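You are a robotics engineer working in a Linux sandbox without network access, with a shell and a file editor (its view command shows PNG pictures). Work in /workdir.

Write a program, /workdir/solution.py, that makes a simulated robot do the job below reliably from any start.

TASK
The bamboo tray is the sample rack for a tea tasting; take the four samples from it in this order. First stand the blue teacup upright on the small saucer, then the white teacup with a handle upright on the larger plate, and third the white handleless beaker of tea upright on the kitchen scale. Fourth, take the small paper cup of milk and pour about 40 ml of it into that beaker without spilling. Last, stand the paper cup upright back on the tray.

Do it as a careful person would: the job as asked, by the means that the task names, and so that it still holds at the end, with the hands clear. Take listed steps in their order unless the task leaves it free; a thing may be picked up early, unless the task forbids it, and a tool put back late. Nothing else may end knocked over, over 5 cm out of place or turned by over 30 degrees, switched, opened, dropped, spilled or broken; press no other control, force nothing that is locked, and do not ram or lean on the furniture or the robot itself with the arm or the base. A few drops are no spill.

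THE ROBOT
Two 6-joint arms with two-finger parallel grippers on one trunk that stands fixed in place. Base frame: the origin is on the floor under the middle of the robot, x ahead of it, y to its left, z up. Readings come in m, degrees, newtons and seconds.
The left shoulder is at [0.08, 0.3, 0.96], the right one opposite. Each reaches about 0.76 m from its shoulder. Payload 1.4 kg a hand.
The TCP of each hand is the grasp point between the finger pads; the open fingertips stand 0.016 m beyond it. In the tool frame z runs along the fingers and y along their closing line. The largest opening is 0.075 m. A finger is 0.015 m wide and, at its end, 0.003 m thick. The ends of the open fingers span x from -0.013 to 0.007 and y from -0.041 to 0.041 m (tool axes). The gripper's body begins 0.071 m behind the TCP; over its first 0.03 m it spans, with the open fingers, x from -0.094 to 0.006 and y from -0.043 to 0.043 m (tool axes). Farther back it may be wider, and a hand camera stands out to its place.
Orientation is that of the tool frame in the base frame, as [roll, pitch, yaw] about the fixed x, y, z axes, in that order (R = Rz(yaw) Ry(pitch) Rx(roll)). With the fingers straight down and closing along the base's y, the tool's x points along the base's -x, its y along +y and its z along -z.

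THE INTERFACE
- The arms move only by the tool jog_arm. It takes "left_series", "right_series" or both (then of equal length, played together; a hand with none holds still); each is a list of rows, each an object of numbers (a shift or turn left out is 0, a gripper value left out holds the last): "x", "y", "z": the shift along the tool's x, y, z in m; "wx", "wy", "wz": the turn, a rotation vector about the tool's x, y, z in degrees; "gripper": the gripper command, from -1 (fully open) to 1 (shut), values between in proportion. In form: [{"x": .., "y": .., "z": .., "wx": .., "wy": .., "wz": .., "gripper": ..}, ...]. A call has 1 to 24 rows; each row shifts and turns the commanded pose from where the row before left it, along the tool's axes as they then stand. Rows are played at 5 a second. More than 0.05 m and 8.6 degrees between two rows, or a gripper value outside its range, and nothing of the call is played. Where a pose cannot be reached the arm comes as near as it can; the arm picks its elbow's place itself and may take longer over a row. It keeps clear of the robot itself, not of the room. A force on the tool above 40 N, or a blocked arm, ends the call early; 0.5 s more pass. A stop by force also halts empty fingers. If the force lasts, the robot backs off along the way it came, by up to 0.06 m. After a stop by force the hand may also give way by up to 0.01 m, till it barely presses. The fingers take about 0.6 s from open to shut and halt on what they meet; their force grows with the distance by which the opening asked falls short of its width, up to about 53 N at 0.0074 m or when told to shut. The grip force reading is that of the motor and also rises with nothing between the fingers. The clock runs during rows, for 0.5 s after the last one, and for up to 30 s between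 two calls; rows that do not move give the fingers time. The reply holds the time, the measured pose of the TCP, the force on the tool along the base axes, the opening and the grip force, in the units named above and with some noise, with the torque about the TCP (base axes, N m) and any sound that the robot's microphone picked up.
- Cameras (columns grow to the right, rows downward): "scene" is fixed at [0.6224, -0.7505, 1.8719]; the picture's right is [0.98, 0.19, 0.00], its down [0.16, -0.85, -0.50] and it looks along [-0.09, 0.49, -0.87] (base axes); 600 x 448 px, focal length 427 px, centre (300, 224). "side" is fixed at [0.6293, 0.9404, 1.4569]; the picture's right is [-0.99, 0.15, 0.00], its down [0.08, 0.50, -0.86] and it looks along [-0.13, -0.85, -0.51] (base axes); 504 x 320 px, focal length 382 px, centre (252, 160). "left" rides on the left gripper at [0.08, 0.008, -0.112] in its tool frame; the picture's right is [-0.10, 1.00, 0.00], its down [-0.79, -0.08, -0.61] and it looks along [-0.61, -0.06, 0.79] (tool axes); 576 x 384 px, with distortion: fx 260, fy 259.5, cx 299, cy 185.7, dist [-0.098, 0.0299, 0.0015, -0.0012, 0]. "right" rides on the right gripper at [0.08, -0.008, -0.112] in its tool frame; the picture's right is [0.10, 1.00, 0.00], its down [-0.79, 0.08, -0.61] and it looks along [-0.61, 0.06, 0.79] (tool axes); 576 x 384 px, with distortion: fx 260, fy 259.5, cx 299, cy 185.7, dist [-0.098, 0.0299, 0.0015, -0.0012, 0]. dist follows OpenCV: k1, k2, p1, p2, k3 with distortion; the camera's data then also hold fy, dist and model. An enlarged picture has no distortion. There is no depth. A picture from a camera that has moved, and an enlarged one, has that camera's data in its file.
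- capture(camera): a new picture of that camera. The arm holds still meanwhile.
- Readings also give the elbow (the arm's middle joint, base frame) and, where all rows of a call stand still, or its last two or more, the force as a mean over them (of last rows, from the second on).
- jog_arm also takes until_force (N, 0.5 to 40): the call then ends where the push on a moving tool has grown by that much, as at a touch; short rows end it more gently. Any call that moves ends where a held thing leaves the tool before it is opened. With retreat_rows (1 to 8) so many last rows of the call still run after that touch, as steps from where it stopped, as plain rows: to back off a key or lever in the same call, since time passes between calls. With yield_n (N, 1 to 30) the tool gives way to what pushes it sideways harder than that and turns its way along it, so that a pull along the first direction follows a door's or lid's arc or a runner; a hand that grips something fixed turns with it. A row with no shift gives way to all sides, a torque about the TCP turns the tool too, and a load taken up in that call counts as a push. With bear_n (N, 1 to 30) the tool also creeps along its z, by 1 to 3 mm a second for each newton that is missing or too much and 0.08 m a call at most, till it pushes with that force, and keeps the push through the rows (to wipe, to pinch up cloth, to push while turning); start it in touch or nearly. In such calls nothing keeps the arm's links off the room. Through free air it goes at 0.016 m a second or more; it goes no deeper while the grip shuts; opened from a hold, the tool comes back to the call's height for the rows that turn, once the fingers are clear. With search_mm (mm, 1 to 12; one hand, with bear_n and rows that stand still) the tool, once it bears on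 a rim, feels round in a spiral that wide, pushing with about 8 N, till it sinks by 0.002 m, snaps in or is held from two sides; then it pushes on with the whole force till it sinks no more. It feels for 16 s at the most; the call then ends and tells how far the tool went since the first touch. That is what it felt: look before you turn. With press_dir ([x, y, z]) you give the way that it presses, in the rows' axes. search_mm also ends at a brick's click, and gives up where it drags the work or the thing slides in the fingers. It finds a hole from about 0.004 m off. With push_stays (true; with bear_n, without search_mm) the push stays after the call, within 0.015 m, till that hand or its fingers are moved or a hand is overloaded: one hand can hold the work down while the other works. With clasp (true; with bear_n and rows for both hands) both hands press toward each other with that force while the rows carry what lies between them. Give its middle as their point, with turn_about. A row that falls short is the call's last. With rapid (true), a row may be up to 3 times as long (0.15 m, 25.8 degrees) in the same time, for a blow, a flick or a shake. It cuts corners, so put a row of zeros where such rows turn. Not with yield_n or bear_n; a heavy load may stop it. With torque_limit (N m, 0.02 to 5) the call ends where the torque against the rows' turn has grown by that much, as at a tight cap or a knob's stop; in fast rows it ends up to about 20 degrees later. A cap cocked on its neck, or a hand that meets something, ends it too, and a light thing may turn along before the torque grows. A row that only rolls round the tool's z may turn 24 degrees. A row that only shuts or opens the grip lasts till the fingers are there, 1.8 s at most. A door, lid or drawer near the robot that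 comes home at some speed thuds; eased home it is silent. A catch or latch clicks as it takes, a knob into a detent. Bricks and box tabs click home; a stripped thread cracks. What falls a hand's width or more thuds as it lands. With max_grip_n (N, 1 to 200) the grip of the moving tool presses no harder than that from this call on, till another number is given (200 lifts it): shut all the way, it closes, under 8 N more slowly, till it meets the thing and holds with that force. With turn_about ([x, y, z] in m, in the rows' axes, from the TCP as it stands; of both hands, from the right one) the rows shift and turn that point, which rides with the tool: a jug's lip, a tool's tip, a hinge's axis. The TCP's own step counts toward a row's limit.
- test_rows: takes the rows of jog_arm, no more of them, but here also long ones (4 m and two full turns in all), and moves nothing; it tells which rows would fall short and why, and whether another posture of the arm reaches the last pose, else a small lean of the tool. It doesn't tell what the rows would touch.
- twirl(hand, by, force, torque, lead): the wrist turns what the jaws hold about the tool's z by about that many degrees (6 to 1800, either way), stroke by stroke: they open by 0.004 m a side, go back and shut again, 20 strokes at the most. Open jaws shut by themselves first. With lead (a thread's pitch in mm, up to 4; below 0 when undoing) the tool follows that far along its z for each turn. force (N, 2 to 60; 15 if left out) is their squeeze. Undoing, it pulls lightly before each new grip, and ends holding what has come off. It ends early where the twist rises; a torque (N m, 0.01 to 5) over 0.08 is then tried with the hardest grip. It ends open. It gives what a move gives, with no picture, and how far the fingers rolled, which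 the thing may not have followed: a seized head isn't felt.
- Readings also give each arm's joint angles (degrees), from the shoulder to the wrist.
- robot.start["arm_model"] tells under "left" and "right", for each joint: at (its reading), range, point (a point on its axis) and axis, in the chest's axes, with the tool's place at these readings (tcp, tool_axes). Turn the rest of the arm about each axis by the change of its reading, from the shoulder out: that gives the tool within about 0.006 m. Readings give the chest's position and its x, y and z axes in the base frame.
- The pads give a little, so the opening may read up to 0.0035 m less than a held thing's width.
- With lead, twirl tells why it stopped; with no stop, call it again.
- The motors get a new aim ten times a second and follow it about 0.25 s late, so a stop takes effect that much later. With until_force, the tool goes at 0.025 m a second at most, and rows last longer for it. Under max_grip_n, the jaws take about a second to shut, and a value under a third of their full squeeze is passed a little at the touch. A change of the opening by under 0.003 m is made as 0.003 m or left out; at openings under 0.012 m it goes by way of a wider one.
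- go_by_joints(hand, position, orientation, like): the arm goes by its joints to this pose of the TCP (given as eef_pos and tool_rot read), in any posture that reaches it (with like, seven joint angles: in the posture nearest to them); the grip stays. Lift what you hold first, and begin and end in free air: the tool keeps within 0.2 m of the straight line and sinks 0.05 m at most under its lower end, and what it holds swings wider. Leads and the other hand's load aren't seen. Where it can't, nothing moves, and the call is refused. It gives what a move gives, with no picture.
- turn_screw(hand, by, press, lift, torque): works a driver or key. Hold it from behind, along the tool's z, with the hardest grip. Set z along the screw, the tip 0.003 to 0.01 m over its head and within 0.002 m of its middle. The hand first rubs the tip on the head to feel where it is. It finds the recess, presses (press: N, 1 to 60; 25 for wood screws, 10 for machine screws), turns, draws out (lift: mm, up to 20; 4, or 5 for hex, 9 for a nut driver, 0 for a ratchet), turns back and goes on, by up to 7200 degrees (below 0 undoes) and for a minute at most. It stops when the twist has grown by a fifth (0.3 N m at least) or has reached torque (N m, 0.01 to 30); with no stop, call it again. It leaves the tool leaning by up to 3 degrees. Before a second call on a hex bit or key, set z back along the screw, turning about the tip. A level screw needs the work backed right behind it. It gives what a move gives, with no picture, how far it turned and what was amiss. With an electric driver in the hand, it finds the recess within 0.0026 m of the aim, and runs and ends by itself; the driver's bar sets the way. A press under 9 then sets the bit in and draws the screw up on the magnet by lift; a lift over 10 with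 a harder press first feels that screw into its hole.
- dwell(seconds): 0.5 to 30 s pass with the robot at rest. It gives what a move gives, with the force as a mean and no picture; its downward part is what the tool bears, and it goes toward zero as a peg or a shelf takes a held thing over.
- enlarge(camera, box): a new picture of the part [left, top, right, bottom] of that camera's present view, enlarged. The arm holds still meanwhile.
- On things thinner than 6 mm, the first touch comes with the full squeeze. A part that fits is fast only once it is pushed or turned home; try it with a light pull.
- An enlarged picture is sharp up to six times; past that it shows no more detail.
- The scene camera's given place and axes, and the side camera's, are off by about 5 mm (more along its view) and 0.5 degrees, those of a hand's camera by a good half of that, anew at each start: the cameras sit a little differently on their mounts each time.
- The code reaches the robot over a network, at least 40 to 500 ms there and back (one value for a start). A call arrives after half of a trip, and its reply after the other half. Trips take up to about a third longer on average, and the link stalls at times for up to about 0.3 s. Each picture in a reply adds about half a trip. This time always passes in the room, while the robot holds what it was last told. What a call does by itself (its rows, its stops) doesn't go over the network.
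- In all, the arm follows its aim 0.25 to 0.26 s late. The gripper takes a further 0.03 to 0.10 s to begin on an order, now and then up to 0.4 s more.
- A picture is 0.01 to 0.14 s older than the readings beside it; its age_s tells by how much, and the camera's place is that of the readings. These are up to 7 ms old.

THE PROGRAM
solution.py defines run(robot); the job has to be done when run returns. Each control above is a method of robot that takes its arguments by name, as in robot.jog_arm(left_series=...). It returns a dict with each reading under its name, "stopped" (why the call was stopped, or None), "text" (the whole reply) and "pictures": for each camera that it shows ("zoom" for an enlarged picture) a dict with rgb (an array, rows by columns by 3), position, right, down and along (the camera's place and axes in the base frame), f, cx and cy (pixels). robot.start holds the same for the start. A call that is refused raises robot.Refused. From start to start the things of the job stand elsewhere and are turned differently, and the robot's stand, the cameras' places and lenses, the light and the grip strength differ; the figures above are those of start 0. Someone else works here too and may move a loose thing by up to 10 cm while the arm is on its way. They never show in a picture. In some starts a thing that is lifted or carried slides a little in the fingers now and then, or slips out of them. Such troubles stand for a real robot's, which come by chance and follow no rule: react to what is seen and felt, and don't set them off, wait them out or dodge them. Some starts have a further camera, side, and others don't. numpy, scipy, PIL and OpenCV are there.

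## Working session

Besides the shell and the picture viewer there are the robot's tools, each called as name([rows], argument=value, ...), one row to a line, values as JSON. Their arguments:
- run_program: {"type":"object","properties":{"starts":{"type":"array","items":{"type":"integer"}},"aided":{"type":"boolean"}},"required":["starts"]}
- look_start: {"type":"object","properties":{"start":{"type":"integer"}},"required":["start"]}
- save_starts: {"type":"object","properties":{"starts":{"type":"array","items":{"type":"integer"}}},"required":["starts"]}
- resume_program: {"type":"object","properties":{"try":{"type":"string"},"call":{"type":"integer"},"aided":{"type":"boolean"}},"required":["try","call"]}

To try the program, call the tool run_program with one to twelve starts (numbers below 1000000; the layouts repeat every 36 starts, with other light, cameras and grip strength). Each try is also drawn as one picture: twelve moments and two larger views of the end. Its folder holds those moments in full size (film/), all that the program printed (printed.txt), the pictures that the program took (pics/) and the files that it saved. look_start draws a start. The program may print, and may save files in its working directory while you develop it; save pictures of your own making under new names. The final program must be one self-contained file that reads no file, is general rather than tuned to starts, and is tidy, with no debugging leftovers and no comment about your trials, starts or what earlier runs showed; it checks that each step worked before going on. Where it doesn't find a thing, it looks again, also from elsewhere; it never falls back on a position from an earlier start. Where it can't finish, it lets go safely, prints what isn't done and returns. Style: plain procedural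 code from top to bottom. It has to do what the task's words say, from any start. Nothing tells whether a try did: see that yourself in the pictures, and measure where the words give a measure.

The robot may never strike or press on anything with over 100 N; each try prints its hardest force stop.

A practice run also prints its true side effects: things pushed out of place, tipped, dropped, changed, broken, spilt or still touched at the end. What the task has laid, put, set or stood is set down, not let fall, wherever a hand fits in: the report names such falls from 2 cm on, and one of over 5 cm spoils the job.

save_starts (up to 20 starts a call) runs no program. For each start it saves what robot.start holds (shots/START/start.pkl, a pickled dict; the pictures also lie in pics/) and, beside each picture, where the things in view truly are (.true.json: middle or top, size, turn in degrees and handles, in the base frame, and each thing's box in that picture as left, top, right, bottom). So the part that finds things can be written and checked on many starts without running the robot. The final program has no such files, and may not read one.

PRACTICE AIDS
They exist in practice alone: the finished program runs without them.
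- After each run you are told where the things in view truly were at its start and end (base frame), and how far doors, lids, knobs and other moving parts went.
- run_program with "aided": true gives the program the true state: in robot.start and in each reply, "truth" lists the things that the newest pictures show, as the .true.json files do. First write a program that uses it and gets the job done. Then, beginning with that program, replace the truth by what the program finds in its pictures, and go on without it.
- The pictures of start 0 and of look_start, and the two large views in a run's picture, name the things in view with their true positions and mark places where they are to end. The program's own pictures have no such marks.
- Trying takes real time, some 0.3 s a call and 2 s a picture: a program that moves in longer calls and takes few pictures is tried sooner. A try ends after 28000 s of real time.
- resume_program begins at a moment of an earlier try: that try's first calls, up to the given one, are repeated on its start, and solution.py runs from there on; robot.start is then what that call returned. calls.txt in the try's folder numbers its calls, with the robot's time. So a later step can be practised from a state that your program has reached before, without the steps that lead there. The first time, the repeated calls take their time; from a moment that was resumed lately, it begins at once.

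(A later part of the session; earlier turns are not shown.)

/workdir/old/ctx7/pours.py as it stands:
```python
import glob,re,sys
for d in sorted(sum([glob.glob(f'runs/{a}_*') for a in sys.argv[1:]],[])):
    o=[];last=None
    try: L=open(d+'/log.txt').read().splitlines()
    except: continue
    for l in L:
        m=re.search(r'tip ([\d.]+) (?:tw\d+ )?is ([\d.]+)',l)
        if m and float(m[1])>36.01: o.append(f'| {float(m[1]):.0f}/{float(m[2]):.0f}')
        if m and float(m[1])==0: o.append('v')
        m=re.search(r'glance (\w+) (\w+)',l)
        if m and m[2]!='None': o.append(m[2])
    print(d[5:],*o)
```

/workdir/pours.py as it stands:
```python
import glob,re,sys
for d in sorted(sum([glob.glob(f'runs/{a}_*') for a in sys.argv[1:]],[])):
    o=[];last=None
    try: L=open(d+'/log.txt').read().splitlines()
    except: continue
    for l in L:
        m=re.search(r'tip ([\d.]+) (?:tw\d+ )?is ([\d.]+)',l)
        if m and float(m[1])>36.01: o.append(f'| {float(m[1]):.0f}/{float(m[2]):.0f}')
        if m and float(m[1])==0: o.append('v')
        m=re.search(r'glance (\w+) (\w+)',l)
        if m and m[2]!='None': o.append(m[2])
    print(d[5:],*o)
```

run_program(starts=[190,182,189,184,187,108,120,116,6,109], aided=true)

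```text
start 190: the program ran to its end; ended at 764 s after 543 calls; force stops 0; side effects: none; picture: runs/026_start190/film.png
truly, at the start (base frame, m): teacup middle [0.5, -0.022, 0.947], turned -90.0 degrees; saucer middle [0.492, -0.264, 0.918], turned -180.0 degrees; teacup middle [0.65, -0.022, 0.947], turned -90.0 degrees; side plate middle [0.73, -0.382, 0.92], turned -5.0 degrees; china beaker middle [0.65, 0.16, 0.955], turned 90.0 degrees; kitchen scale middle [0.494, 0.449, 0.919], turned -42.0 degrees; small paper cup middle [0.5, 0.16, 0.965], turned 90.0 degrees; bamboo tray middle [0.58, 0.07, 0.918], turned 90.0 degrees; kitchen scale tare button middle [0.478, 0.348, 0.929], slid to -0.0 (shut 0.0, open 0.002); left crockery cupboard door middle [0.427, 0.354, 0.51], turned to 0.0 degrees (shut 0.0, open 108.0); right crockery cupboard door middle [0.427, -0.094, 0.51], turned to 0.0 degrees (shut 0.0, open 108.0)
truly, at the end (base frame, m): teacup middle [0.489, -0.275, 0.945], turned -101.0 degrees; saucer middle [0.492, -0.264, 0.918], turned -180.0 degrees; teacup middle [0.725, -0.397, 0.947], turned -100.0 degrees; side plate middle [0.73, -0.382, 0.92], turned -5.0 degrees; china beaker middle [0.504, 0.468, 0.967], turned 137.0 degrees; kitchen scale middle [0.494, 0.449, 0.919], turned -42.0 degrees; small paper cup middle [0.596, 0.075, 0.965], turned 84.0 degrees; bamboo tray middle [0.58, 0.07, 0.918], turned 90.0 degrees; kitchen scale tare button middle [0.478, 0.348, 0.929], slid to -0.0 (shut 0.0, open 0.002)
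truly, parts that move: kitchen scale tare button slides from 0 (shut) to 2 (open) mm: -0 at the start, -0 to -0 on the way, -0 at the end; left crockery cupboard door turns from 0 (shut) to 108 (open) degrees: 0 at the start, 0 to 0 on the way, 0 at the end; right crockery cupboard door turns from 0 (shut) to 108 (open) degrees: 0 at the start, 0 to 0 on the way, 0 at the end; kettle switch turns from 0 (shut) to 14 (open) degrees: 0 at the start, 0 to 0 on the way, 0 at the end; kettle lid turns from 0 (shut) to 82 (open) degrees: -0 at the start, -0 to -0 on the way, -0 at the end; second supply unit drawer slides from 0 (shut) to 475 (open) mm: 0 at the start, 0 to 0 on the way, 0 at the end
rejected beaker 33
Interrupted: the beaker has slid in the fingers.
[214] PUT BACK
The scale gained 44 g of milk.
[543] END real 1445 blue [-1  2  4] t0 white[-3 -2  6] t0 beake[10 19 18] t0 paper[16  5  6] t0

start 182: the program ran to its end; ended at 770 s after 434 calls; force stops 0; side effects: none; picture: runs/026_start182/film.png
truly, at the start (base frame, m): teacup middle [0.5, -0.022, 0.947], turned -90.0 degrees; saucer middle [0.467, -0.297, 0.918], turned -38.0 degrees; teacup middle [0.65, -0.022, 0.947], turned -90.0 degrees; side plate middle [0.738, -0.316, 0.92], turned -82.0 degrees; china beaker middle [0.65, 0.16, 0.955], turned 90.0 degrees; kitchen scale middle [0.593, 0.423, 0.919], turned -46.0 degrees; small paper cup middle [0.5, 0.16, 0.965], turned 90.0 degrees; bamboo tray middle [0.58, 0.07, 0.918], turned 90.0 degrees; kitchen scale tare button middle [0.569, 0.324, 0.929], slid to -0.0 (shut 0.0, open 0.002); left crockery cupboard door middle [0.427, 0.354, 0.51], turned to 0.0 degrees (shut 0.0, open 108.0); right crockery cupboard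 door middle [0.427, -0.094, 0.51], turned to 0.0 degrees (shut 0.0, open 108.0)
truly, at the end (base frame, m): teacup middle [0.466, -0.308, 0.945], turned -94.0 degrees; saucer middle [0.467, -0.297, 0.918], turned -38.0 degrees; teacup middle [0.723, -0.323, 0.947], turned -108.0 degrees; side plate middle [0.738, -0.316, 0.92], turned -82.0 degrees; china beaker middle [0.604, 0.443, 0.967], turned 126.0 degrees; kitchen scale middle [0.593, 0.423, 0.919], turned -46.0 degrees; small paper cup middle [0.585, 0.067, 0.965], turned 87.0 degrees; bamboo tray middle [0.58, 0.07, 0.918], turned 90.0 degrees; kitchen scale tare button middle [0.569, 0.324, 0.929], slid to -0.0 (shut 0.0, open 0.002); kettle switch middle [0.601, -0.717, 0.948], turned to 0.0 degrees (shut 0.0, open 14.0)
truly, parts that move: kitchen scale tare button slides from 0 (shut) to 2 (open) mm: -0 at the start, -0 to -0 on the way, -0 at the end; left crockery cupboard door turns from 0 (shut) to 108 (open) degrees: 0 at the start, 0 to 0 on the way, 0 at the end; right crockery cupboard door turns from 0 (shut) to 108 (open) degrees: 0 at the start, 0 to 0 on the way, 0 at the end; kettle switch turns from 0 (shut) to 14 (open) degrees: 0 at the start, 0 to 0 on the way, 0 at the end; kettle lid turns from 0 (shut) to 82 (open) degrees: -0 at the start, -0 to -0 on the way, -0 at the end
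[39]   TRUTH MOVED blue teacup [ 7  4 -5]
[56]   in_place ov7 saucer False q0.67 s0.38 [ 22 -14   8]
[203]   !! jog_arm stopped in row 3 (left hand): the held thing left the tool; the comman None
Interrupted: the left arm stopped short: stopped in row 3 (left hand): the held thing left the tool; the commanded pose is now the measured one.
The scale gained 37 g of milk.
[434] END real 1401 blue [0 2 4] t0 white[-11   5   6] t0 beake[11 20 18] t0 paper[ 5 -3  6] t0

start 189: the program ran to its end; ended at 1160 s after 864 calls; force stops 0; side effects: none; picture: runs/026_start189/film.png
truly, at the start (base frame, m): teacup middle [0.5, 0.028, 0.947], turned -90.0 degrees; saucer middle [0.474, -0.248, 0.918], turned -75.0 degrees; teacup middle [0.65, 0.028, 0.947], turned -90.0 degrees; side plate middle [0.696, -0.232, 0.92], turned -105.0 degrees; china beaker middle [0.65, 0.21, 0.955], turned 90.0 degrees; kitchen scale middle [0.499, 0.449, 0.919], turned 14.0 degrees; small paper cup middle [0.5, 0.21, 0.965], turned 90.0 degrees; bamboo tray middle [0.58, 0.12, 0.918], turned 90.0 degrees; kitchen scale tare button middle [0.574, 0.38, 0.929], slid to -0.0 (shut 0.0, open 0.002); left crockery cupboard door middle [0.427, 0.404, 0.51], turned to 0.0 degrees (shut 0.0, open 108.0); top supply unit drawer middle [0.625, -0.58, 0.779], slid to 0.0 (shut 0.0, open 0.475)
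truly, at the end (base frame, m): teacup middle [0.472, -0.258, 0.945], turned -104.0 degrees; saucer middle [0.474, -0.248, 0.918], turned -75.0 degrees; teacup middle [0.689, -0.233, 0.947], turned -129.0 degrees; side plate middle [0.696, -0.232, 0.92], turned -105.0 degrees; china beaker middle [0.485, 0.488, 0.967], turned 134.0 degrees; kitchen scale middle [0.499, 0.449, 0.919], turned 14.0 degrees; small paper cup middle [0.579, 0.123, 0.965], turned 62.0 degrees; bamboo tray middle [0.58, 0.12, 0.918], turned 90.0 degrees; kitchen scale tare button middle [0.574, 0.38, 0.929], slid to -0.0 (shut 0.0, open 0.002); kettle switch middle [0.601, -0.667, 0.948], turned to 0.0 degrees (shut 0.0, open 14.0)
truly, parts that move: kitchen scale tare button slides from 0 (shut) to 2 (open) mm: -0 at the start, -0 to -0 on the way, -0 at the end; left crockery cupboard door turns from 0 (shut) to 108 (open) degrees: 0 at the start, 0 to 0 on the way, 0 at the end; top supply unit drawer slides from 0 (shut) to 475 (open) mm: 0 at the start, 0 to 0 on the way, 0 at the end; kettle switch turns from 0 (shut) to 14 (open) degrees: 0 at the start, 0 to 0 on the way, 0 at the end; kettle lid turns from 0 (shut) to 82 (open) degrees: -0 at the start, -0 to -0 on the way, -0 at the end
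Interrupted: the paper cup has slid in the fingers.
[606] PUT BACK
Interrupted: the paper cup has slid in the fingers.
[788] PUT BACK
The scale gained 40 g of milk.
[864] END real 2361 blue [1 3 4] t0 white[1 9 6] t0 beake[-14  39  18] t0 paper[-1  3  6] t0

start 184: the program ran to its end; ended at 546 s after 452 calls; force stops 0; side effects: none; picture: runs/026_start184/film.png
truly, at the start (base frame, m): teacup middle [0.5, -0.072, 0.947], turned -90.0 degrees; saucer middle [0.475, -0.345, 0.918], turned 33.0 degrees; teacup middle [0.65, -0.072, 0.947], turned -90.0 degrees; side plate middle [0.718, -0.403, 0.92], turned -110.0 degrees; china beaker middle [0.65, 0.11, 0.955], turned 90.0 degrees; kitchen scale middle [0.597, 0.435, 0.919], turned 59.0 degrees; small paper cup middle [0.5, 0.11, 0.965], turned 90.0 degrees; bamboo tray middle [0.58, 0.02, 0.918], turned 90.0 degrees; left crockery cupboard door middle [0.427, 0.304, 0.51], turned to 0.0 degrees (shut 0.0, open 108.0); kitchen scale tare button middle [0.699, 0.438, 0.929], slid to -0.0 (shut 0.0, open 0.002); right crockery cupboard door middle [0.427, -0.144, 0.51], turned to 0.0 degrees (shut 0.0, open 108.0)
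truly, at the end (base frame, m): teacup middle [0.474, -0.357, 0.945], turned -104.0 degrees; saucer middle [0.475, -0.345, 0.918], turned 33.0 degrees; teacup middle [0.711, -0.406, 0.947], turned -96.0 degrees; side plate middle [0.718, -0.403, 0.92], turned -110.0 degrees; china beaker middle [0.583, 0.457, 0.967], turned 122.0 degrees; kitchen scale middle [0.597, 0.435, 0.919], turned 59.0 degrees; small paper cup middle [0.561, 0.043, 0.965], turned 85.0 degrees; bamboo tray middle [0.58, 0.02, 0.918], turned 90.0 degrees; kitchen scale tare button middle [0.699, 0.438, 0.929], slid to -0.0 (shut 0.0, open 0.002)
truly, parts that move: left crockery cupboard door turns from 0 (shut) to 108 (open) degrees: 0 at the start, 0 to 0 on the way, 0 at the end; kitchen scale tare button slides from 0 (shut) to 2 (open) mm: -0 at the start, -0 to -0 on the way, -0 at the end; right crockery cupboard door turns from 0 (shut) to 108 (open) degrees: 0 at the start, 0 to 0 on the way, 0 at the end; kettle lid turns from 0 (shut) to 82 (open) degrees: -0 at the start, -0 to -0 on the way, -0 at the end
rejected beaker 32
rejected beaker 33
The scale gained 40 g of milk.
[452] END real 1205 blue [2 1 4] t0 white[-6 10  6] t0 beake[-14  22  18] t0 paper[-19  23   6] t0

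start 187: the program ran to its end; ended at 714 s after 482 calls; force stops 0; side effects: none; picture: runs/026_start187/film.png
truly, at the start (base frame, m): teacup middle [0.45, -0.022, 0.947], turned -90.0 degrees; saucer middle [0.458, -0.288, 0.918], turned 15.0 degrees; teacup middle [0.6, -0.022, 0.947], turned -90.0 degrees; side plate middle [0.77, -0.249, 0.92], turned -97.0 degrees; china beaker middle [0.6, 0.16, 0.955], turned 90.0 degrees; kitchen scale middle [0.617, 0.396, 0.919], turned -68.0 degrees; small paper cup middle [0.45, 0.16, 0.965], turned 90.0 degrees; bamboo tray middle [0.53, 0.07, 0.918], turned 90.0 degrees; kitchen scale tare button middle [0.558, 0.313, 0.929], slid to -0.0 (shut 0.0, open 0.002); kettle switch middle [0.551, -0.717, 0.948], turned to 0.0 degrees (shut 0.0, open 14.0)
truly, at the end (base frame, m): teacup middle [0.455, -0.299, 0.945], turned -109.0 degrees; saucer middle [0.458, -0.288, 0.918], turned 15.0 degrees; teacup middle [0.752, -0.262, 0.947], turned -74.0 degrees; side plate middle [0.77, -0.249, 0.92], turned -97.0 degrees; china beaker middle [0.634, 0.399, 0.967], turned 124.0 degrees; kitchen scale middle [0.617, 0.396, 0.919], turned -68.0 degrees; small paper cup middle [0.53, 0.068, 0.965], turned 80.0 degrees; bamboo tray middle [0.53, 0.07, 0.918], turned 90.0 degrees; kitchen scale tare button middle [0.558, 0.313, 0.929], slid to -0.0 (shut 0.0, open 0.002); kettle switch middle [0.551, -0.717, 0.948], turned to 0.0 degrees (shut 0.0, open 14.0); kettle lid middle [0.649, -0.665, 1.125], turned to -0.0 degrees (shut 0.0, open 82.0); kettle middle [0.648, -0.693, 1.024], turned -90.0 degrees
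truly, parts that move: kitchen scale tare button slides from 0 (shut) to 2 (open) mm: -0 at the start, -0 to -0 on the way, -0 at the end; kettle switch turns from 0 (shut) to 14 (open) degrees: 0 at the start, 0 to 0 on the way, 0 at the end; kettle lid turns from 0 (shut) to 82 (open) degrees: -0 at the start, -0 to -0 on the way, -0 at the end
[40]   TRUTH MOVED blue teacup [ 7  1 -5]
rejected paper cup 39
Interrupted: the paper cup has slid in the fingers.
[307] PUT BACK
The scale gained 42 g of milk.
[482] END real 1442 blue [1 1 4] t0 white[-22  -1   6] t0 beake[17  3 18] t0 paper[ 0 -2  6] t0

start 108: the program ran to its end; ended at 557 s after 454 calls; force stops 0; side effects: none; picture: runs/026_start108/film.png
truly, at the start (base frame, m): teacup middle [0.5, -0.122, 0.947], turned -90.0 degrees; saucer middle [0.44, -0.416, 0.918], turned -84.0 degrees; teacup middle [0.65, -0.122, 0.947], turned -90.0 degrees; side plate middle [0.666, -0.452, 0.92], turned 138.0 degrees; china beaker middle [0.65, 0.06, 0.955], turned 90.0 degrees; kitchen scale middle [0.654, 0.374, 0.919], turned -4.0 degrees; small paper cup middle [0.5, 0.06, 0.965], turned 90.0 degrees; bamboo tray middle [0.58, -0.03, 0.918], turned 90.0 degrees; left crockery cupboard door middle [0.427, 0.254, 0.51], turned to 0.0 degrees (shut 0.0, open 108.0); kitchen scale tare button middle [0.703, 0.284, 0.929], slid to -0.0 (shut 0.0, open 0.002); right crockery cupboard door middle [0.427, -0.194, 0.51], turned to 0.0 degrees (shut 0.0, open 108.0)
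truly, at the end (base frame, m): teacup middle [0.435, -0.427, 0.945], turned -112.0 degrees; saucer middle [0.44, -0.416, 0.918], turned -84.0 degrees; teacup middle [0.669, -0.447, 0.947], turned -115.0 degrees; side plate middle [0.666, -0.452, 0.92], turned 138.0 degrees; china beaker middle [0.637, 0.41, 0.967], turned 119.0 degrees; kitchen scale middle [0.654, 0.374, 0.919], turned -4.0 degrees; small paper cup middle [0.579, -0.02, 0.965], turned 79.0 degrees; bamboo tray middle [0.58, -0.03, 0.918], turned 90.0 degrees
truly, parts that move: left crockery cupboard door turns from 0 (shut) to 108 (open) degrees: 0 at the start, 0 to 0 on the way, 0 at the end; kitchen scale tare button slides from 0 (shut) to 2 (open) mm: -0 at the start, -0 to -0 on the way, -0 at the end; right crockery cupboard door turns from 0 (shut) to 108 (open) degrees: 0 at the start, 0 to 0 on the way, 0 at the end; kettle lid turns from 0 (shut) to 82 (open) degrees: -0 at the start, -0 to -0 on the way, -0 at the end; kettle switch turns from 0 (shut) to 14 (open) degrees: 0 at the start, 0 to 0 on the way, 0 at the end
The scale gained 39 g of milk.
[454] END real 1257 blue [0 1 4] t0 white[ 8 17  6] t0 beake[-17  36  18] t0 paper[-1 10  6] t0

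start 120: the program ran to its end; ended at 953 s after 707 calls; force stops 0; side effects: none; picture: runs/026_start120/film.png
truly, at the start (base frame, m): teacup middle [0.45, -0.072, 0.947], turned -90.0 degrees; saucer middle [0.474, -0.26, 0.918], turned 83.0 degrees; teacup middle [0.6, -0.072, 0.947], turned -90.0 degrees; side plate middle [0.74, -0.382, 0.92], turned 173.0 degrees; china beaker middle [0.6, 0.11, 0.955], turned 90.0 degrees; kitchen scale middle [0.447, 0.41, 0.919], turned -167.0 degrees; small paper cup middle [0.45, 0.11, 0.965], turned 90.0 degrees; bamboo tray middle [0.53, 0.02, 0.918], turned 90.0 degrees; kitchen scale tare button middle [0.374, 0.482, 0.929], slid to -0.0 (shut 0.0, open 0.002); kettle switch middle [0.551, -0.767, 0.948], turned to 0.0 degrees (shut 0.0, open 14.0)
truly, at the end (base frame, m): teacup middle [0.471, -0.275, 0.945], turned -101.0 degrees; saucer middle [0.474, -0.26, 0.918], turned 83.0 degrees; teacup middle [0.722, -0.401, 0.947], turned -117.0 degrees; side plate middle [0.74, -0.382, 0.92], turned 173.0 degrees; china beaker middle [0.459, 0.394, 0.967], turned 127.0 degrees; kitchen scale middle [0.447, 0.41, 0.919], turned -167.0 degrees; small paper cup middle [0.528, 0.012, 0.965], turned 77.0 degrees; bamboo tray middle [0.53, 0.02, 0.918], turned 90.0 degrees; kitchen scale tare button middle [0.374, 0.482, 0.929], slid to -0.0 (shut 0.0, open 0.002)
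truly, parts that move: kitchen scale tare button slides from 0 (shut) to 2 (open) mm: -0 at the start, -0 to -0 on the way, -0 at the end; kettle switch turns from 0 (shut) to 14 (open) degrees: 0 at the start, 0 to 0 on the way, 0 at the end; kettle lid turns from 0 (shut) to 82 (open) degrees: -0 at the start, -0 to -0 on the way, -0 at the end
The scale gained 50 g of milk.
[707] END real 1708 blue [-1 -2  4] t0 white[-12  -7   6] t0 beake[ 12 -16  18] t0 paper[-2 -8  6] t0

start 116: the program ran to its end; ended at 708 s after 562 calls; force stops 0; side effects: none; picture: runs/026_start116/film.png
truly, at the start (base frame, m): teacup middle [0.45, 0.028, 0.947], turned -90.0 degrees; saucer middle [0.397, -0.224, 0.918], turned -146.0 degrees; teacup middle [0.6, 0.028, 0.947], turned -90.0 degrees; side plate middle [0.713, -0.254, 0.92], turned 81.0 degrees; china beaker middle [0.6, 0.21, 0.955], turned 90.0 degrees; kitchen scale middle [0.432, 0.513, 0.919], turned 2.0 degrees; small paper cup middle [0.45, 0.21, 0.965], turned 90.0 degrees; bamboo tray middle [0.53, 0.12, 0.918], turned 90.0 degrees; kitchen scale tare button middle [0.491, 0.429, 0.929], slid to -0.0 (shut 0.0, open 0.002); top supply unit drawer middle [0.575, -0.58, 0.779], slid to 0.0 (shut 0.0, open 0.475); kettle lid middle [0.649, -0.615, 1.125], turned to -0.0 degrees (shut 0.0, open 82.0); kettle middle [0.648, -0.643, 1.024], turned -90.0 degrees
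truly, at the end (base frame, m): teacup middle [0.395, -0.234, 0.945], turned -110.0 degrees; saucer middle [0.397, -0.224, 0.918], turned -146.0 degrees; teacup middle [0.701, -0.266, 0.947], turned -108.0 degrees; side plate middle [0.713, -0.254, 0.92], turned 81.0 degrees; china beaker middle [0.435, 0.528, 0.967], turned 137.0 degrees; kitchen scale middle [0.432, 0.513, 0.919], turned 2.0 degrees; small paper cup middle [0.538, 0.118, 0.965], turned 76.0 degrees; bamboo tray middle [0.53, 0.12, 0.918], turned 90.0 degrees; kitchen scale tare button middle [0.491, 0.429, 0.929], slid to -0.0 (shut 0.0, open 0.002); kettle switch middle [0.551, -0.667, 0.948], turned to 0.0 degrees (shut 0.0, open 14.0); kettle lid middle [0.649, -0.615, 1.125], turned to -0.0 degrees (shut 0.0, open 82.0); kettle middle [0.648, -0.643, 1.024], turned -90.0 degrees; kettle base middle [0.648, -0.612, 0.921], turned -90.0 degrees
truly, parts that move: kitchen scale tare button slides from 0 (shut) to 2 (open) mm: -0 at the start, -0 to -0 on the way, -0 at the end; top supply unit drawer slides from 0 (shut) to 475 (open) mm: 0 at the start, 0 to 0 on the way, 0 at the end; kettle lid turns from 0 (shut) to 82 (open) degrees: -0 at the start, -0 to -0 on the way, -0 at the end; kettle switch turns from 0 (shut) to 14 (open) degrees: 0 at the start, 0 to 0 on the way, 0 at the end
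The scale gained 38 g of milk.
[562] END real 1461 blue [2 2 4] t0 white[-8  0  6] t0 beake[ 3 15 18] t0 paper[ 8 -2  6] t0

start 6: the program ran to its end; ended at 518 s after 416 calls; force stops 0; side effects: none; picture: runs/026_start6/film.png
truly, at the start (base frame, m): teacup middle [0.5, -0.022, 0.947], turned -90.0 degrees; saucer middle [0.479, -0.259, 0.918], turned -51.0 degrees; teacup middle [0.65, -0.022, 0.947], turned -90.0 degrees; side plate middle [0.699, -0.392, 0.92], turned -103.0 degrees; china beaker middle [0.65, 0.16, 0.955], turned 90.0 degrees; kitchen scale middle [0.502, 0.429, 0.919], turned 89.0 degrees; small paper cup middle [0.5, 0.16, 0.965], turned 90.0 degrees; bamboo tray middle [0.58, 0.07, 0.918], turned 90.0 degrees; kitchen scale tare button middle [0.589, 0.482, 0.929], slid to -0.0 (shut 0.0, open 0.002); left crockery cupboard door middle [0.427, 0.354, 0.51], turned to 0.0 degrees (shut 0.0, open 108.0); right crockery cupboard door middle [0.427, -0.094, 0.51], turned to 0.0 degrees (shut 0.0, open 108.0)
truly, at the end (base frame, m): teacup middle [0.478, -0.269, 0.945], turned -100.0 degrees; saucer middle [0.479, -0.259, 0.918], turned -51.0 degrees; teacup middle [0.694, -0.408, 0.947], turned -126.0 degrees; side plate middle [0.699, -0.392, 0.92], turned -103.0 degrees; china beaker middle [0.483, 0.444, 0.967], turned 130.0 degrees; kitchen scale middle [0.502, 0.429, 0.919], turned 89.0 degrees; small paper cup middle [0.559, 0.097, 0.965], turned 77.0 degrees; bamboo tray middle [0.58, 0.07, 0.918], turned 90.0 degrees; kitchen scale tare button middle [0.589, 0.482, 0.929], slid to -0.0 (shut 0.0, open 0.002)
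truly, parts that move: kitchen scale tare button slides from 0 (shut) to 2 (open) mm: -0 at the start, -0 to -0 on the way, -0 at the end; left crockery cupboard door turns from 0 (shut) to 108 (open) degrees: 0 at the start, 0 to 0 on the way, 0 at the end; right crockery cupboard door turns from 0 (shut) to 108 (open) degrees: 0 at the start, 0 to 0 on the way, 0 at the end; kettle switch turns from 0 (shut) to 14 (open) degrees: 0 at the start, 0 to 0 on the way, 0 at the end; kettle lid turns from 0 (shut) to 82 (open) degrees: -0 at the start, -0 to -0 on the way, -0 at the end; second supply unit drawer slides from 0 (shut) to 475 (open) mm: 0 at the start, 0 to 0 on the way, 0 at the end
[38]   TRUTH MOVED blue teacup [ 7  3 -4]
[51]   in_place ov7 saucer False q0.71 s0.35 [39 19 -2]
The scale gained 43 g of milk.
[416] END real 1070 blue [1 3 4] t0 white[ 3 -5  6] t0 beake[-19  15  18] t0 paper[-21  27   6] t0

start 109: the program ran to its end; ended at 1133 s after 728 calls; force stops 0; side effects: none; picture: runs/026_start109/film.png
truly, at the start (base frame, m): teacup middle [0.5, -0.022, 0.947], turned -90.0 degrees; saucer middle [0.431, -0.273, 0.918], turned 178.0 degrees; teacup middle [0.65, -0.022, 0.947], turned -90.0 degrees; side plate middle [0.725, -0.29, 0.92], turned -145.0 degrees; china beaker middle [0.65, 0.16, 0.955], turned 90.0 degrees; kitchen scale middle [0.731, 0.434, 0.919], turned 124.0 degrees; small paper cup middle [0.5, 0.16, 0.965], turned 90.0 degrees; bamboo tray middle [0.58, 0.07, 0.918], turned 90.0 degrees; left crockery cupboard door middle [0.427, 0.354, 0.51], turned to 0.0 degrees (shut 0.0, open 108.0); right crockery cupboard door middle [0.427, -0.094, 0.51], turned to 0.0 degrees (shut 0.0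, open 108.0)
truly, at the end (base frame, m): teacup middle [0.429, -0.286, 0.945], turned -96.0 degrees; saucer middle [0.431, -0.273, 0.918], turned 178.0 degrees; teacup middle [0.709, -0.307, 0.947], turned -110.0 degrees; side plate middle [0.725, -0.29, 0.92], turned -145.0 degrees; china beaker middle [0.69, 0.424, 0.967], turned 128.0 degrees; kitchen scale middle [0.731, 0.434, 0.919], turned 124.0 degrees; small paper cup middle [0.575, 0.062, 0.965], turned 74.0 degrees; bamboo tray middle [0.58, 0.07, 0.918], turned 90.0 degrees; kettle switch middle [0.601, -0.717, 0.948], turned to 0.0 degrees (shut 0.0, open 14.0)
truly, parts that move: left crockery cupboard door turns from 0 (shut) to 108 (open) degrees: 0 at the start, 0 to 0 on the way, 0 at the end; right crockery cupboard door turns from 0 (shut) to 108 (open) degrees: 0 at the start, 0 to 0 on the way, 0 at the end; kettle lid turns from 0 (shut) to 82 (open) degrees: -0 at the start, -0 to -0 on the way, -0 at the end; kitchen scale tare button slides from 0 (shut) to 2 (open) mm: -0 at the start, -0 to -0 on the way, -0 at the end; kettle switch turns from 0 (shut) to 14 (open) degrees: 0 at the start, 0 to 0 on the way, 0 at the end
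[40]   TRUTH MOVED blue teacup [ 7  4 -2]
rejected beaker 30
rejected beaker 31
rejected beaker 32
rejected beaker 33
Interrupted: the left arm can't reach so far.
[492] PUT BACK
Interrupted: the left arm can't reach so far.
[578] PUT BACK
The scale gained 59 g of milk.
[728] END real 2156 blue [-1  0  4] t0 white[-12  -5   6] t0 beake[-41 -10  18] t0 paper[-5 -8  6] t0
```

```bash
cd /workdir
python3 pours.py 026; for s in 109 120; do echo == $s; awk '/PICK paper/{f=1} f' runs/026_start$s/log.txt | grep -E "tip|weigh|PICK|PUT|shift|LOOK|shut" | cut -c1-170; done
```

```text
026_start108 300 300 300 | 45/44 300 300 300 | 52/51 300 300 300 | 58/57 300 300 300 | 64/63 305 317 318 320 323 325 326 329 329 329 | 65/65 328 333 334 338 v 339 339 339
026_start109 300 300 300 | 45/45 300 300 300 | 52/51 300 300 300 | 58/57 300 300 300 | 64/63 300 300 300 | 70/70 v 328 328 328 v v | 73/72 345 v 359 359 359
026_start116 300 300 300 | 45/44 | 52/51 | 58/57 | 64/63 v 315 315 315 | 68/67 v 338 338 338
026_start120 300 300 300 | 45/44 | 52/51 | 58/57 | 64/63 v 312 312 312 | 68/68 v 335 335 335 | 69/69 v 350 350 350
026_start182 300 300 300 | 45/44 | 52/51 | 58/57 | 64/63 v 316 316 316 | 67/67 v 337 337 337
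026_start184 300 300 300 | 45/44 300 300 300 | 52/51 300 300 300 | 58/57 300 300 300 | 64/63 300 307 309 313 313 313 | 68/68 315 329 334 335 336 340 v 338 340 340 340
026_start187 300 300 300 | 45/44 300 300 300 | 52/52 300 300 300 | 58/58 300 300 300 | 64/63 304 314 317 318 321 321 321 | 67/66 323 332 337 v 342 342 342
026_start189 300 300 300 | 45/44 | 52/51 | 58/57 | 64/63 v 328 328 328 | 66/65 v 331 331 331 v | 67/66 v 335 335 335 | 68/68 v 340 340 340
026_start190 300 300 300 | 45/44 299 300 300 300 | 52/51 300 300 300 | 58/57 300 300 300 | 64/63 303 314 318 319 319 319 | 67/67 v 332 332 332 | 68/68 v 344 344 344
026_start6 300 300 300 | 45/44 | 52/51 | 58/57 | 64/63 v 321 321 321 | 67/67 v 343 343 343
== 109
[275 431s] PICK paper cup
[281 444s]   shift [ 0 12  2] lean [ 0.8 -0.2 -1.3]
[286 453s]   shift [-2 11  1] lean [ 0.9 -0.7 -1.6]
[289 460s]  shut l room 54 p[ 491  138 1008] pitch 27 lag[1 1 6] r[-0.1 -1.   0.6] w6.9
[339 531s]  tip 36.0 tw12 is 35.3 w1.5 room 42 lip[  2 -31  44] true lip[  9 -33  36] 32
[342 531s]   shift [ 2 14  0] lean [ 1.1 -1.3 -1.4]
[345 540s]  tip 36.0 tw12 is 35.9 w1.5 room 46 lip[  0 -33  41] true lip[  4 -39  33] 35
[346 542s]  tip 44.6 tw12 is 44.6 w1.5 room 44 lip[ -4 -26  50] true lip[  0 -33  44] 43
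[351 547s]   weigh True {'before': 300, 'poured': 0, 'known': False, 'tilt': 44.6, 'camera': 'scene'}
[352 550s]  tip 51.7 tw12 is 51.4 w1.5 room 42 lip[ -4 -15  52] true lip[  1 -23  46] 49
[357 556s]   weigh True {'before': 300, 'poured': 0, 'known': False, 'tilt': 51.7, 'camera': 'scene'}
[358 558s]  tip 57.7 tw12 is 57.0 w1.5 room 42 lip[ -3 -14  55] true lip[  1 -22  51] 54
[363 564s]   weigh True {'before': 300, 'poured': 0, 'known': False, 'tilt': 57.7, 'camera': 'scene'}
[364 566s]  tip 63.5 tw12 is 62.9 w1.5 room 41 lip[ -3 -15  52] true lip[  2 -23  48] 59
[369 572s]   weigh True {'before': 300, 'poured': 0, 'known': False, 'tilt': 63.5, 'camera': 'scene'}
[370 574s]  tip 70.1 tw12 is 69.5 w1.2 room 39 lip[ -2 -14  49] true lip[  3 -23  46] 66
[371 574s]   weigh False {'before': 300, 'poured': 0, 'known': False, 'tilt': 70.1, 'camera': 'scene'}
[376 589s]  tip 0.0 tw12 is 0.6 w1.2 room 48 lip[ -2 -96  45] true lip[  1 -96  33] 3
[377 589s]   weigh False {'before': 300, 'poured': 0, 'known': False, 'tilt': 70.1, 'camera': 'scene'}
[377 589s] PUT tray
[438 676s]   weigh True {'before': 300, 'poured': 28, 'known': True, 'tilt': 70.1, 'camera': 'scene'}
[438 676s] PICK paper cup
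[445 690s]   shift [ 1 12  2] lean [ 1.  -0.5 -1.2]
[451 700s]   shift [-3  9  2] lean [ 0.8 -1.5 -0.7]
[454 708s]  shut l room 52 p[ 572   40 1008] pitch 27 lag[ 1 -1  8] r[ 0.  -1.5  0.3] w7.2
[492 766s]  tip 0.0 tw12 is 1.0 w4.8 room 2 lip[-11 -97  54] true lip[ -9 -92  52] 1
[492 766s] PUT BACK
[536 827s] PICK paper cup
[542 840s]   shift [ 1 15  0] lean [ 1.  -1.6 -1.3]
[548 851s]   shift [-1 12  2] lean [ 0.9 -1.9 -1.1]
[555 864s]  shut l room 48 p[ 630  149 1009] pitch 28 lag[ 1  1 -1] r[ 0.6 -0.7  0.7] w7.5
[578 899s]  tip 0.0 tw12 is 0.6 w5.4 room 3 lip[-18 -99  42] true lip[-19 -99  41] 2
[578 899s] PUT BACK
[614 953s] PICK paper cup
[620 966s]   shift [ 1 15 -1] lean [ 0.8 -1.7 -0.9]
[626 977s]   shift [-2 12  3] lean [ 0.8 -2.2 -0.9]
[633 990s]  shut l room 48 p[ 629  147 1014] pitch 27 lag[ 0 -2  4] r[-0.1 -1.1  0.2] w6.0
[661 1032s]  tip 36.0 tw12 is 36.1 w6.0 room 3 lip[ -9 -33  41] true lip[ -8 -32  40] 36
[664 1032s]   shift [ 2 14 -2] lean [ 0.7 -2.1 -0.7]
[666 1039s]  tip 36.0 tw12 is 36.2 w6.0 room 3 lip[ -4 -33  42] true lip[ -7 -32  46] 36
[669 1045s]  tip 72.6 tw12 is 72.2 w6.0 room 18 lip[  0 -16  43] true lip[ -1 -18  48] 72
[670 1045s]   weigh True {'before': 300, 'poured': 45, 'known': False, 'tilt': 72.6, 'camera': 'scene'}
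[675 1058s]  tip 0.0 tw12 is 0.8 w5.7 room 9 lip[  1 -98  43] true lip[ -3 -97  47] 1
[676 1058s]   weigh False {'before': 300, 'poured': 45, 'known': False, 'tilt': 72.6, 'camera': 'scene'}
[676 1058s] PUT tray
[728 1132s]   weigh True {'before': 300, 'poured': 59, 'known': True, 'tilt': 72.6, 'camera': 'scene'}
== 120
[260 351s] PICK paper cup
[266 362s]   shift [16 16 -6] lean [ 2.6  0.9 -2.6]
[272 372s]   shift [13 14 -5] lean [ 2.5  1.  -2.5]
[275 381s]  shut l room 57 p[ 452   93 1001] pitch 46 lag[1 2 7] r[ 0.4 -0.7 -0.2] w6.1
[308 427s]  tip 36.0 tw0 is 35.5 w5.4 room 52 lip[ 13 -30  43] true lip[ 18 -23  49] 35
[311 427s]   shift [13 19  0] lean [ 2.4  1.2 -2.6]
[313 434s]  tip 36.0 tw0 is 35.8 w5.4 room 54 lip[ 12 -31  42] true lip[ 17 -27  44] 35
[314 436s]  tip 44.6 tw0 is 44.3 w5.4 room 58 lip[  9 -24  41] true lip[ 13 -22  43] 44
[315 436s]   weigh False {'before': 300, 'poured': 0, 'known': False, 'tilt': 44.6, 'camera': 'left'}
[316 438s]  tip 51.7 tw0 is 51.1 w5.4 room 55 lip[  7 -14  42] true lip[ 11 -12  46] 50
[317 438s]   weigh False {'before': 300, 'poured': 0, 'known': False, 'tilt': 51.7, 'camera': 'left'}
[318 440s]  tip 57.7 tw0 is 57.4 w5.4 room 50 lip[  8 -13  42] true lip[ 12 -11  45] 57
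[319 440s]   weigh False {'before': 300, 'poured': 0, 'known': False, 'tilt': 57.7, 'camera': 'left'}
[320 442s]  tip 63.5 tw0 is 63.2 w5.4 room 45 lip[  8 -13  37] true lip[ 12 -10  41] 62
[321 442s]   weigh False {'before': 300, 'poured': 0, 'known': False, 'tilt': 63.5, 'camera': 'left'}
[326 455s]  tip 0.0 tw0 is 1.6 w5.4 room 41 lip[ 35 -93  50] true lip[ 42 -90  48] 2
[327 455s]   weigh False {'before': 300, 'poured': 0, 'known': False, 'tilt': 63.5, 'camera': 'left'}
[327 455s] PUT tray
[387 528s]   weigh False {'before': 300, 'poured': 0, 'known': False, 'tilt': 63.5, 'camera': 'left'}
[387 528s] LOOKOUTS 3
[398 541s]   weigh True {'before': 300, 'poured': 12, 'known': True, 'tilt': 63.5, 'camera': 'left'}
[401 546s] PICK paper cup
[408 561s]   shift [15 15 -7] lean [ 2.3  1.3 -2.4]
[415 571s]   shift [13 14 -7] lean [ 2.4  1.1 -2.5]
[420 581s]  shut l room 41 p[ 529   -2 1009] pitch 46 lag[1 2 0] r[ 0.7 -0.1 -0. ] w4.8
[466 635s]  tip 36.0 tw0 is 35.8 w4.8 room 50 lip[ 11 -29  42] true lip[ 17 -22  50] 36
[469 635s]   shift [13 19  0] lean [ 2.3  1.4 -2.7]
[470 641s]  tip 36.0 tw0 is 36.1 w4.8 room 52 lip[ 11 -28  42] true lip[ 16 -24  44] 36
[472 645s]  tip 68.0 tw0 is 67.8 w4.4 room 40 lip[  8 -12  35] true lip[11 -9 39] 67
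[473 645s]   weigh False {'before': 300, 'poured': 12, 'known': False, 'tilt': 68.0, 'camera': 'left'}
[478 659s]  tip 0.0 tw0 is 1.4 w4.4 room 38 lip[ 33 -92  50] true lip[ 39 -89  49] 2
[479 659s]   weigh False {'before': 300, 'poured': 12, 'known': False, 'tilt': 68.0, 'camera': 'left'}
[479 659s] PUT tray
[541 732s]   weigh False {'before': 300, 'poured': 12, 'known': False, 'tilt': 68.0, 'camera': 'left'}
[541 732s] LOOKOUTS 3
[552 745s]   weigh True {'before': 300, 'poured': 35, 'known': True, 'tilt': 68.0, 'camera': 'left'}
[555 751s] PICK paper cup
[562 765s]   shift [15 15 -7] lean [ 2.2  1.3 -2.6]
[568 774s]   shift [13 13 -6] lean [ 2.3  1.1 -2.7]
[572 783s]  shut l room 42 p[ 531   -2 1004] pitch 46 lag[ 2  1 -3] r[ 0.6 -0.1 -0.2] w5.8
[619 840s]  tip 36.0 tw0 is 35.9 w5.1 room 50 lip[ 12 -30  40] true lip[ 17 -22  48] 36
[622 840s]   shift [14 19  0] lean [ 2.   1.4 -2.6]
[624 846s]  tip 36.0 tw0 is 36.0 w5.1 room 53 lip[ 12 -31  41] true lip[ 15 -27  43] 36
[626 850s]  tip 69.1 tw0 is 69.2 w5.1 room 39 lip[  9 -15  32] true lip[ 11 -12  36] 69
[627 850s]   weigh False {'before': 300, 'poured': 35, 'known': False, 'tilt': 69.1, 'camera': 'left'}
[632 864s]  tip 0.0 tw0 is 1.7 w5.1 room 39 lip[ 35 -93  46] true lip[ 40 -91  45] 2
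[633 864s]   weigh False {'before': 300, 'poured': 35, 'known': False, 'tilt': 69.1, 'camera': 'left'}
[633 864s] PUT tray
[693 935s]   weigh False {'before': 300, 'poured': 35, 'known': False, 'tilt': 69.1, 'camera': 'left'}
[693 935s] LOOKOUTS 3
[704 948s]   weigh True {'before': 300, 'poured': 50, 'known': True, 'tilt': 69.1, 'camera': 'left'}
```

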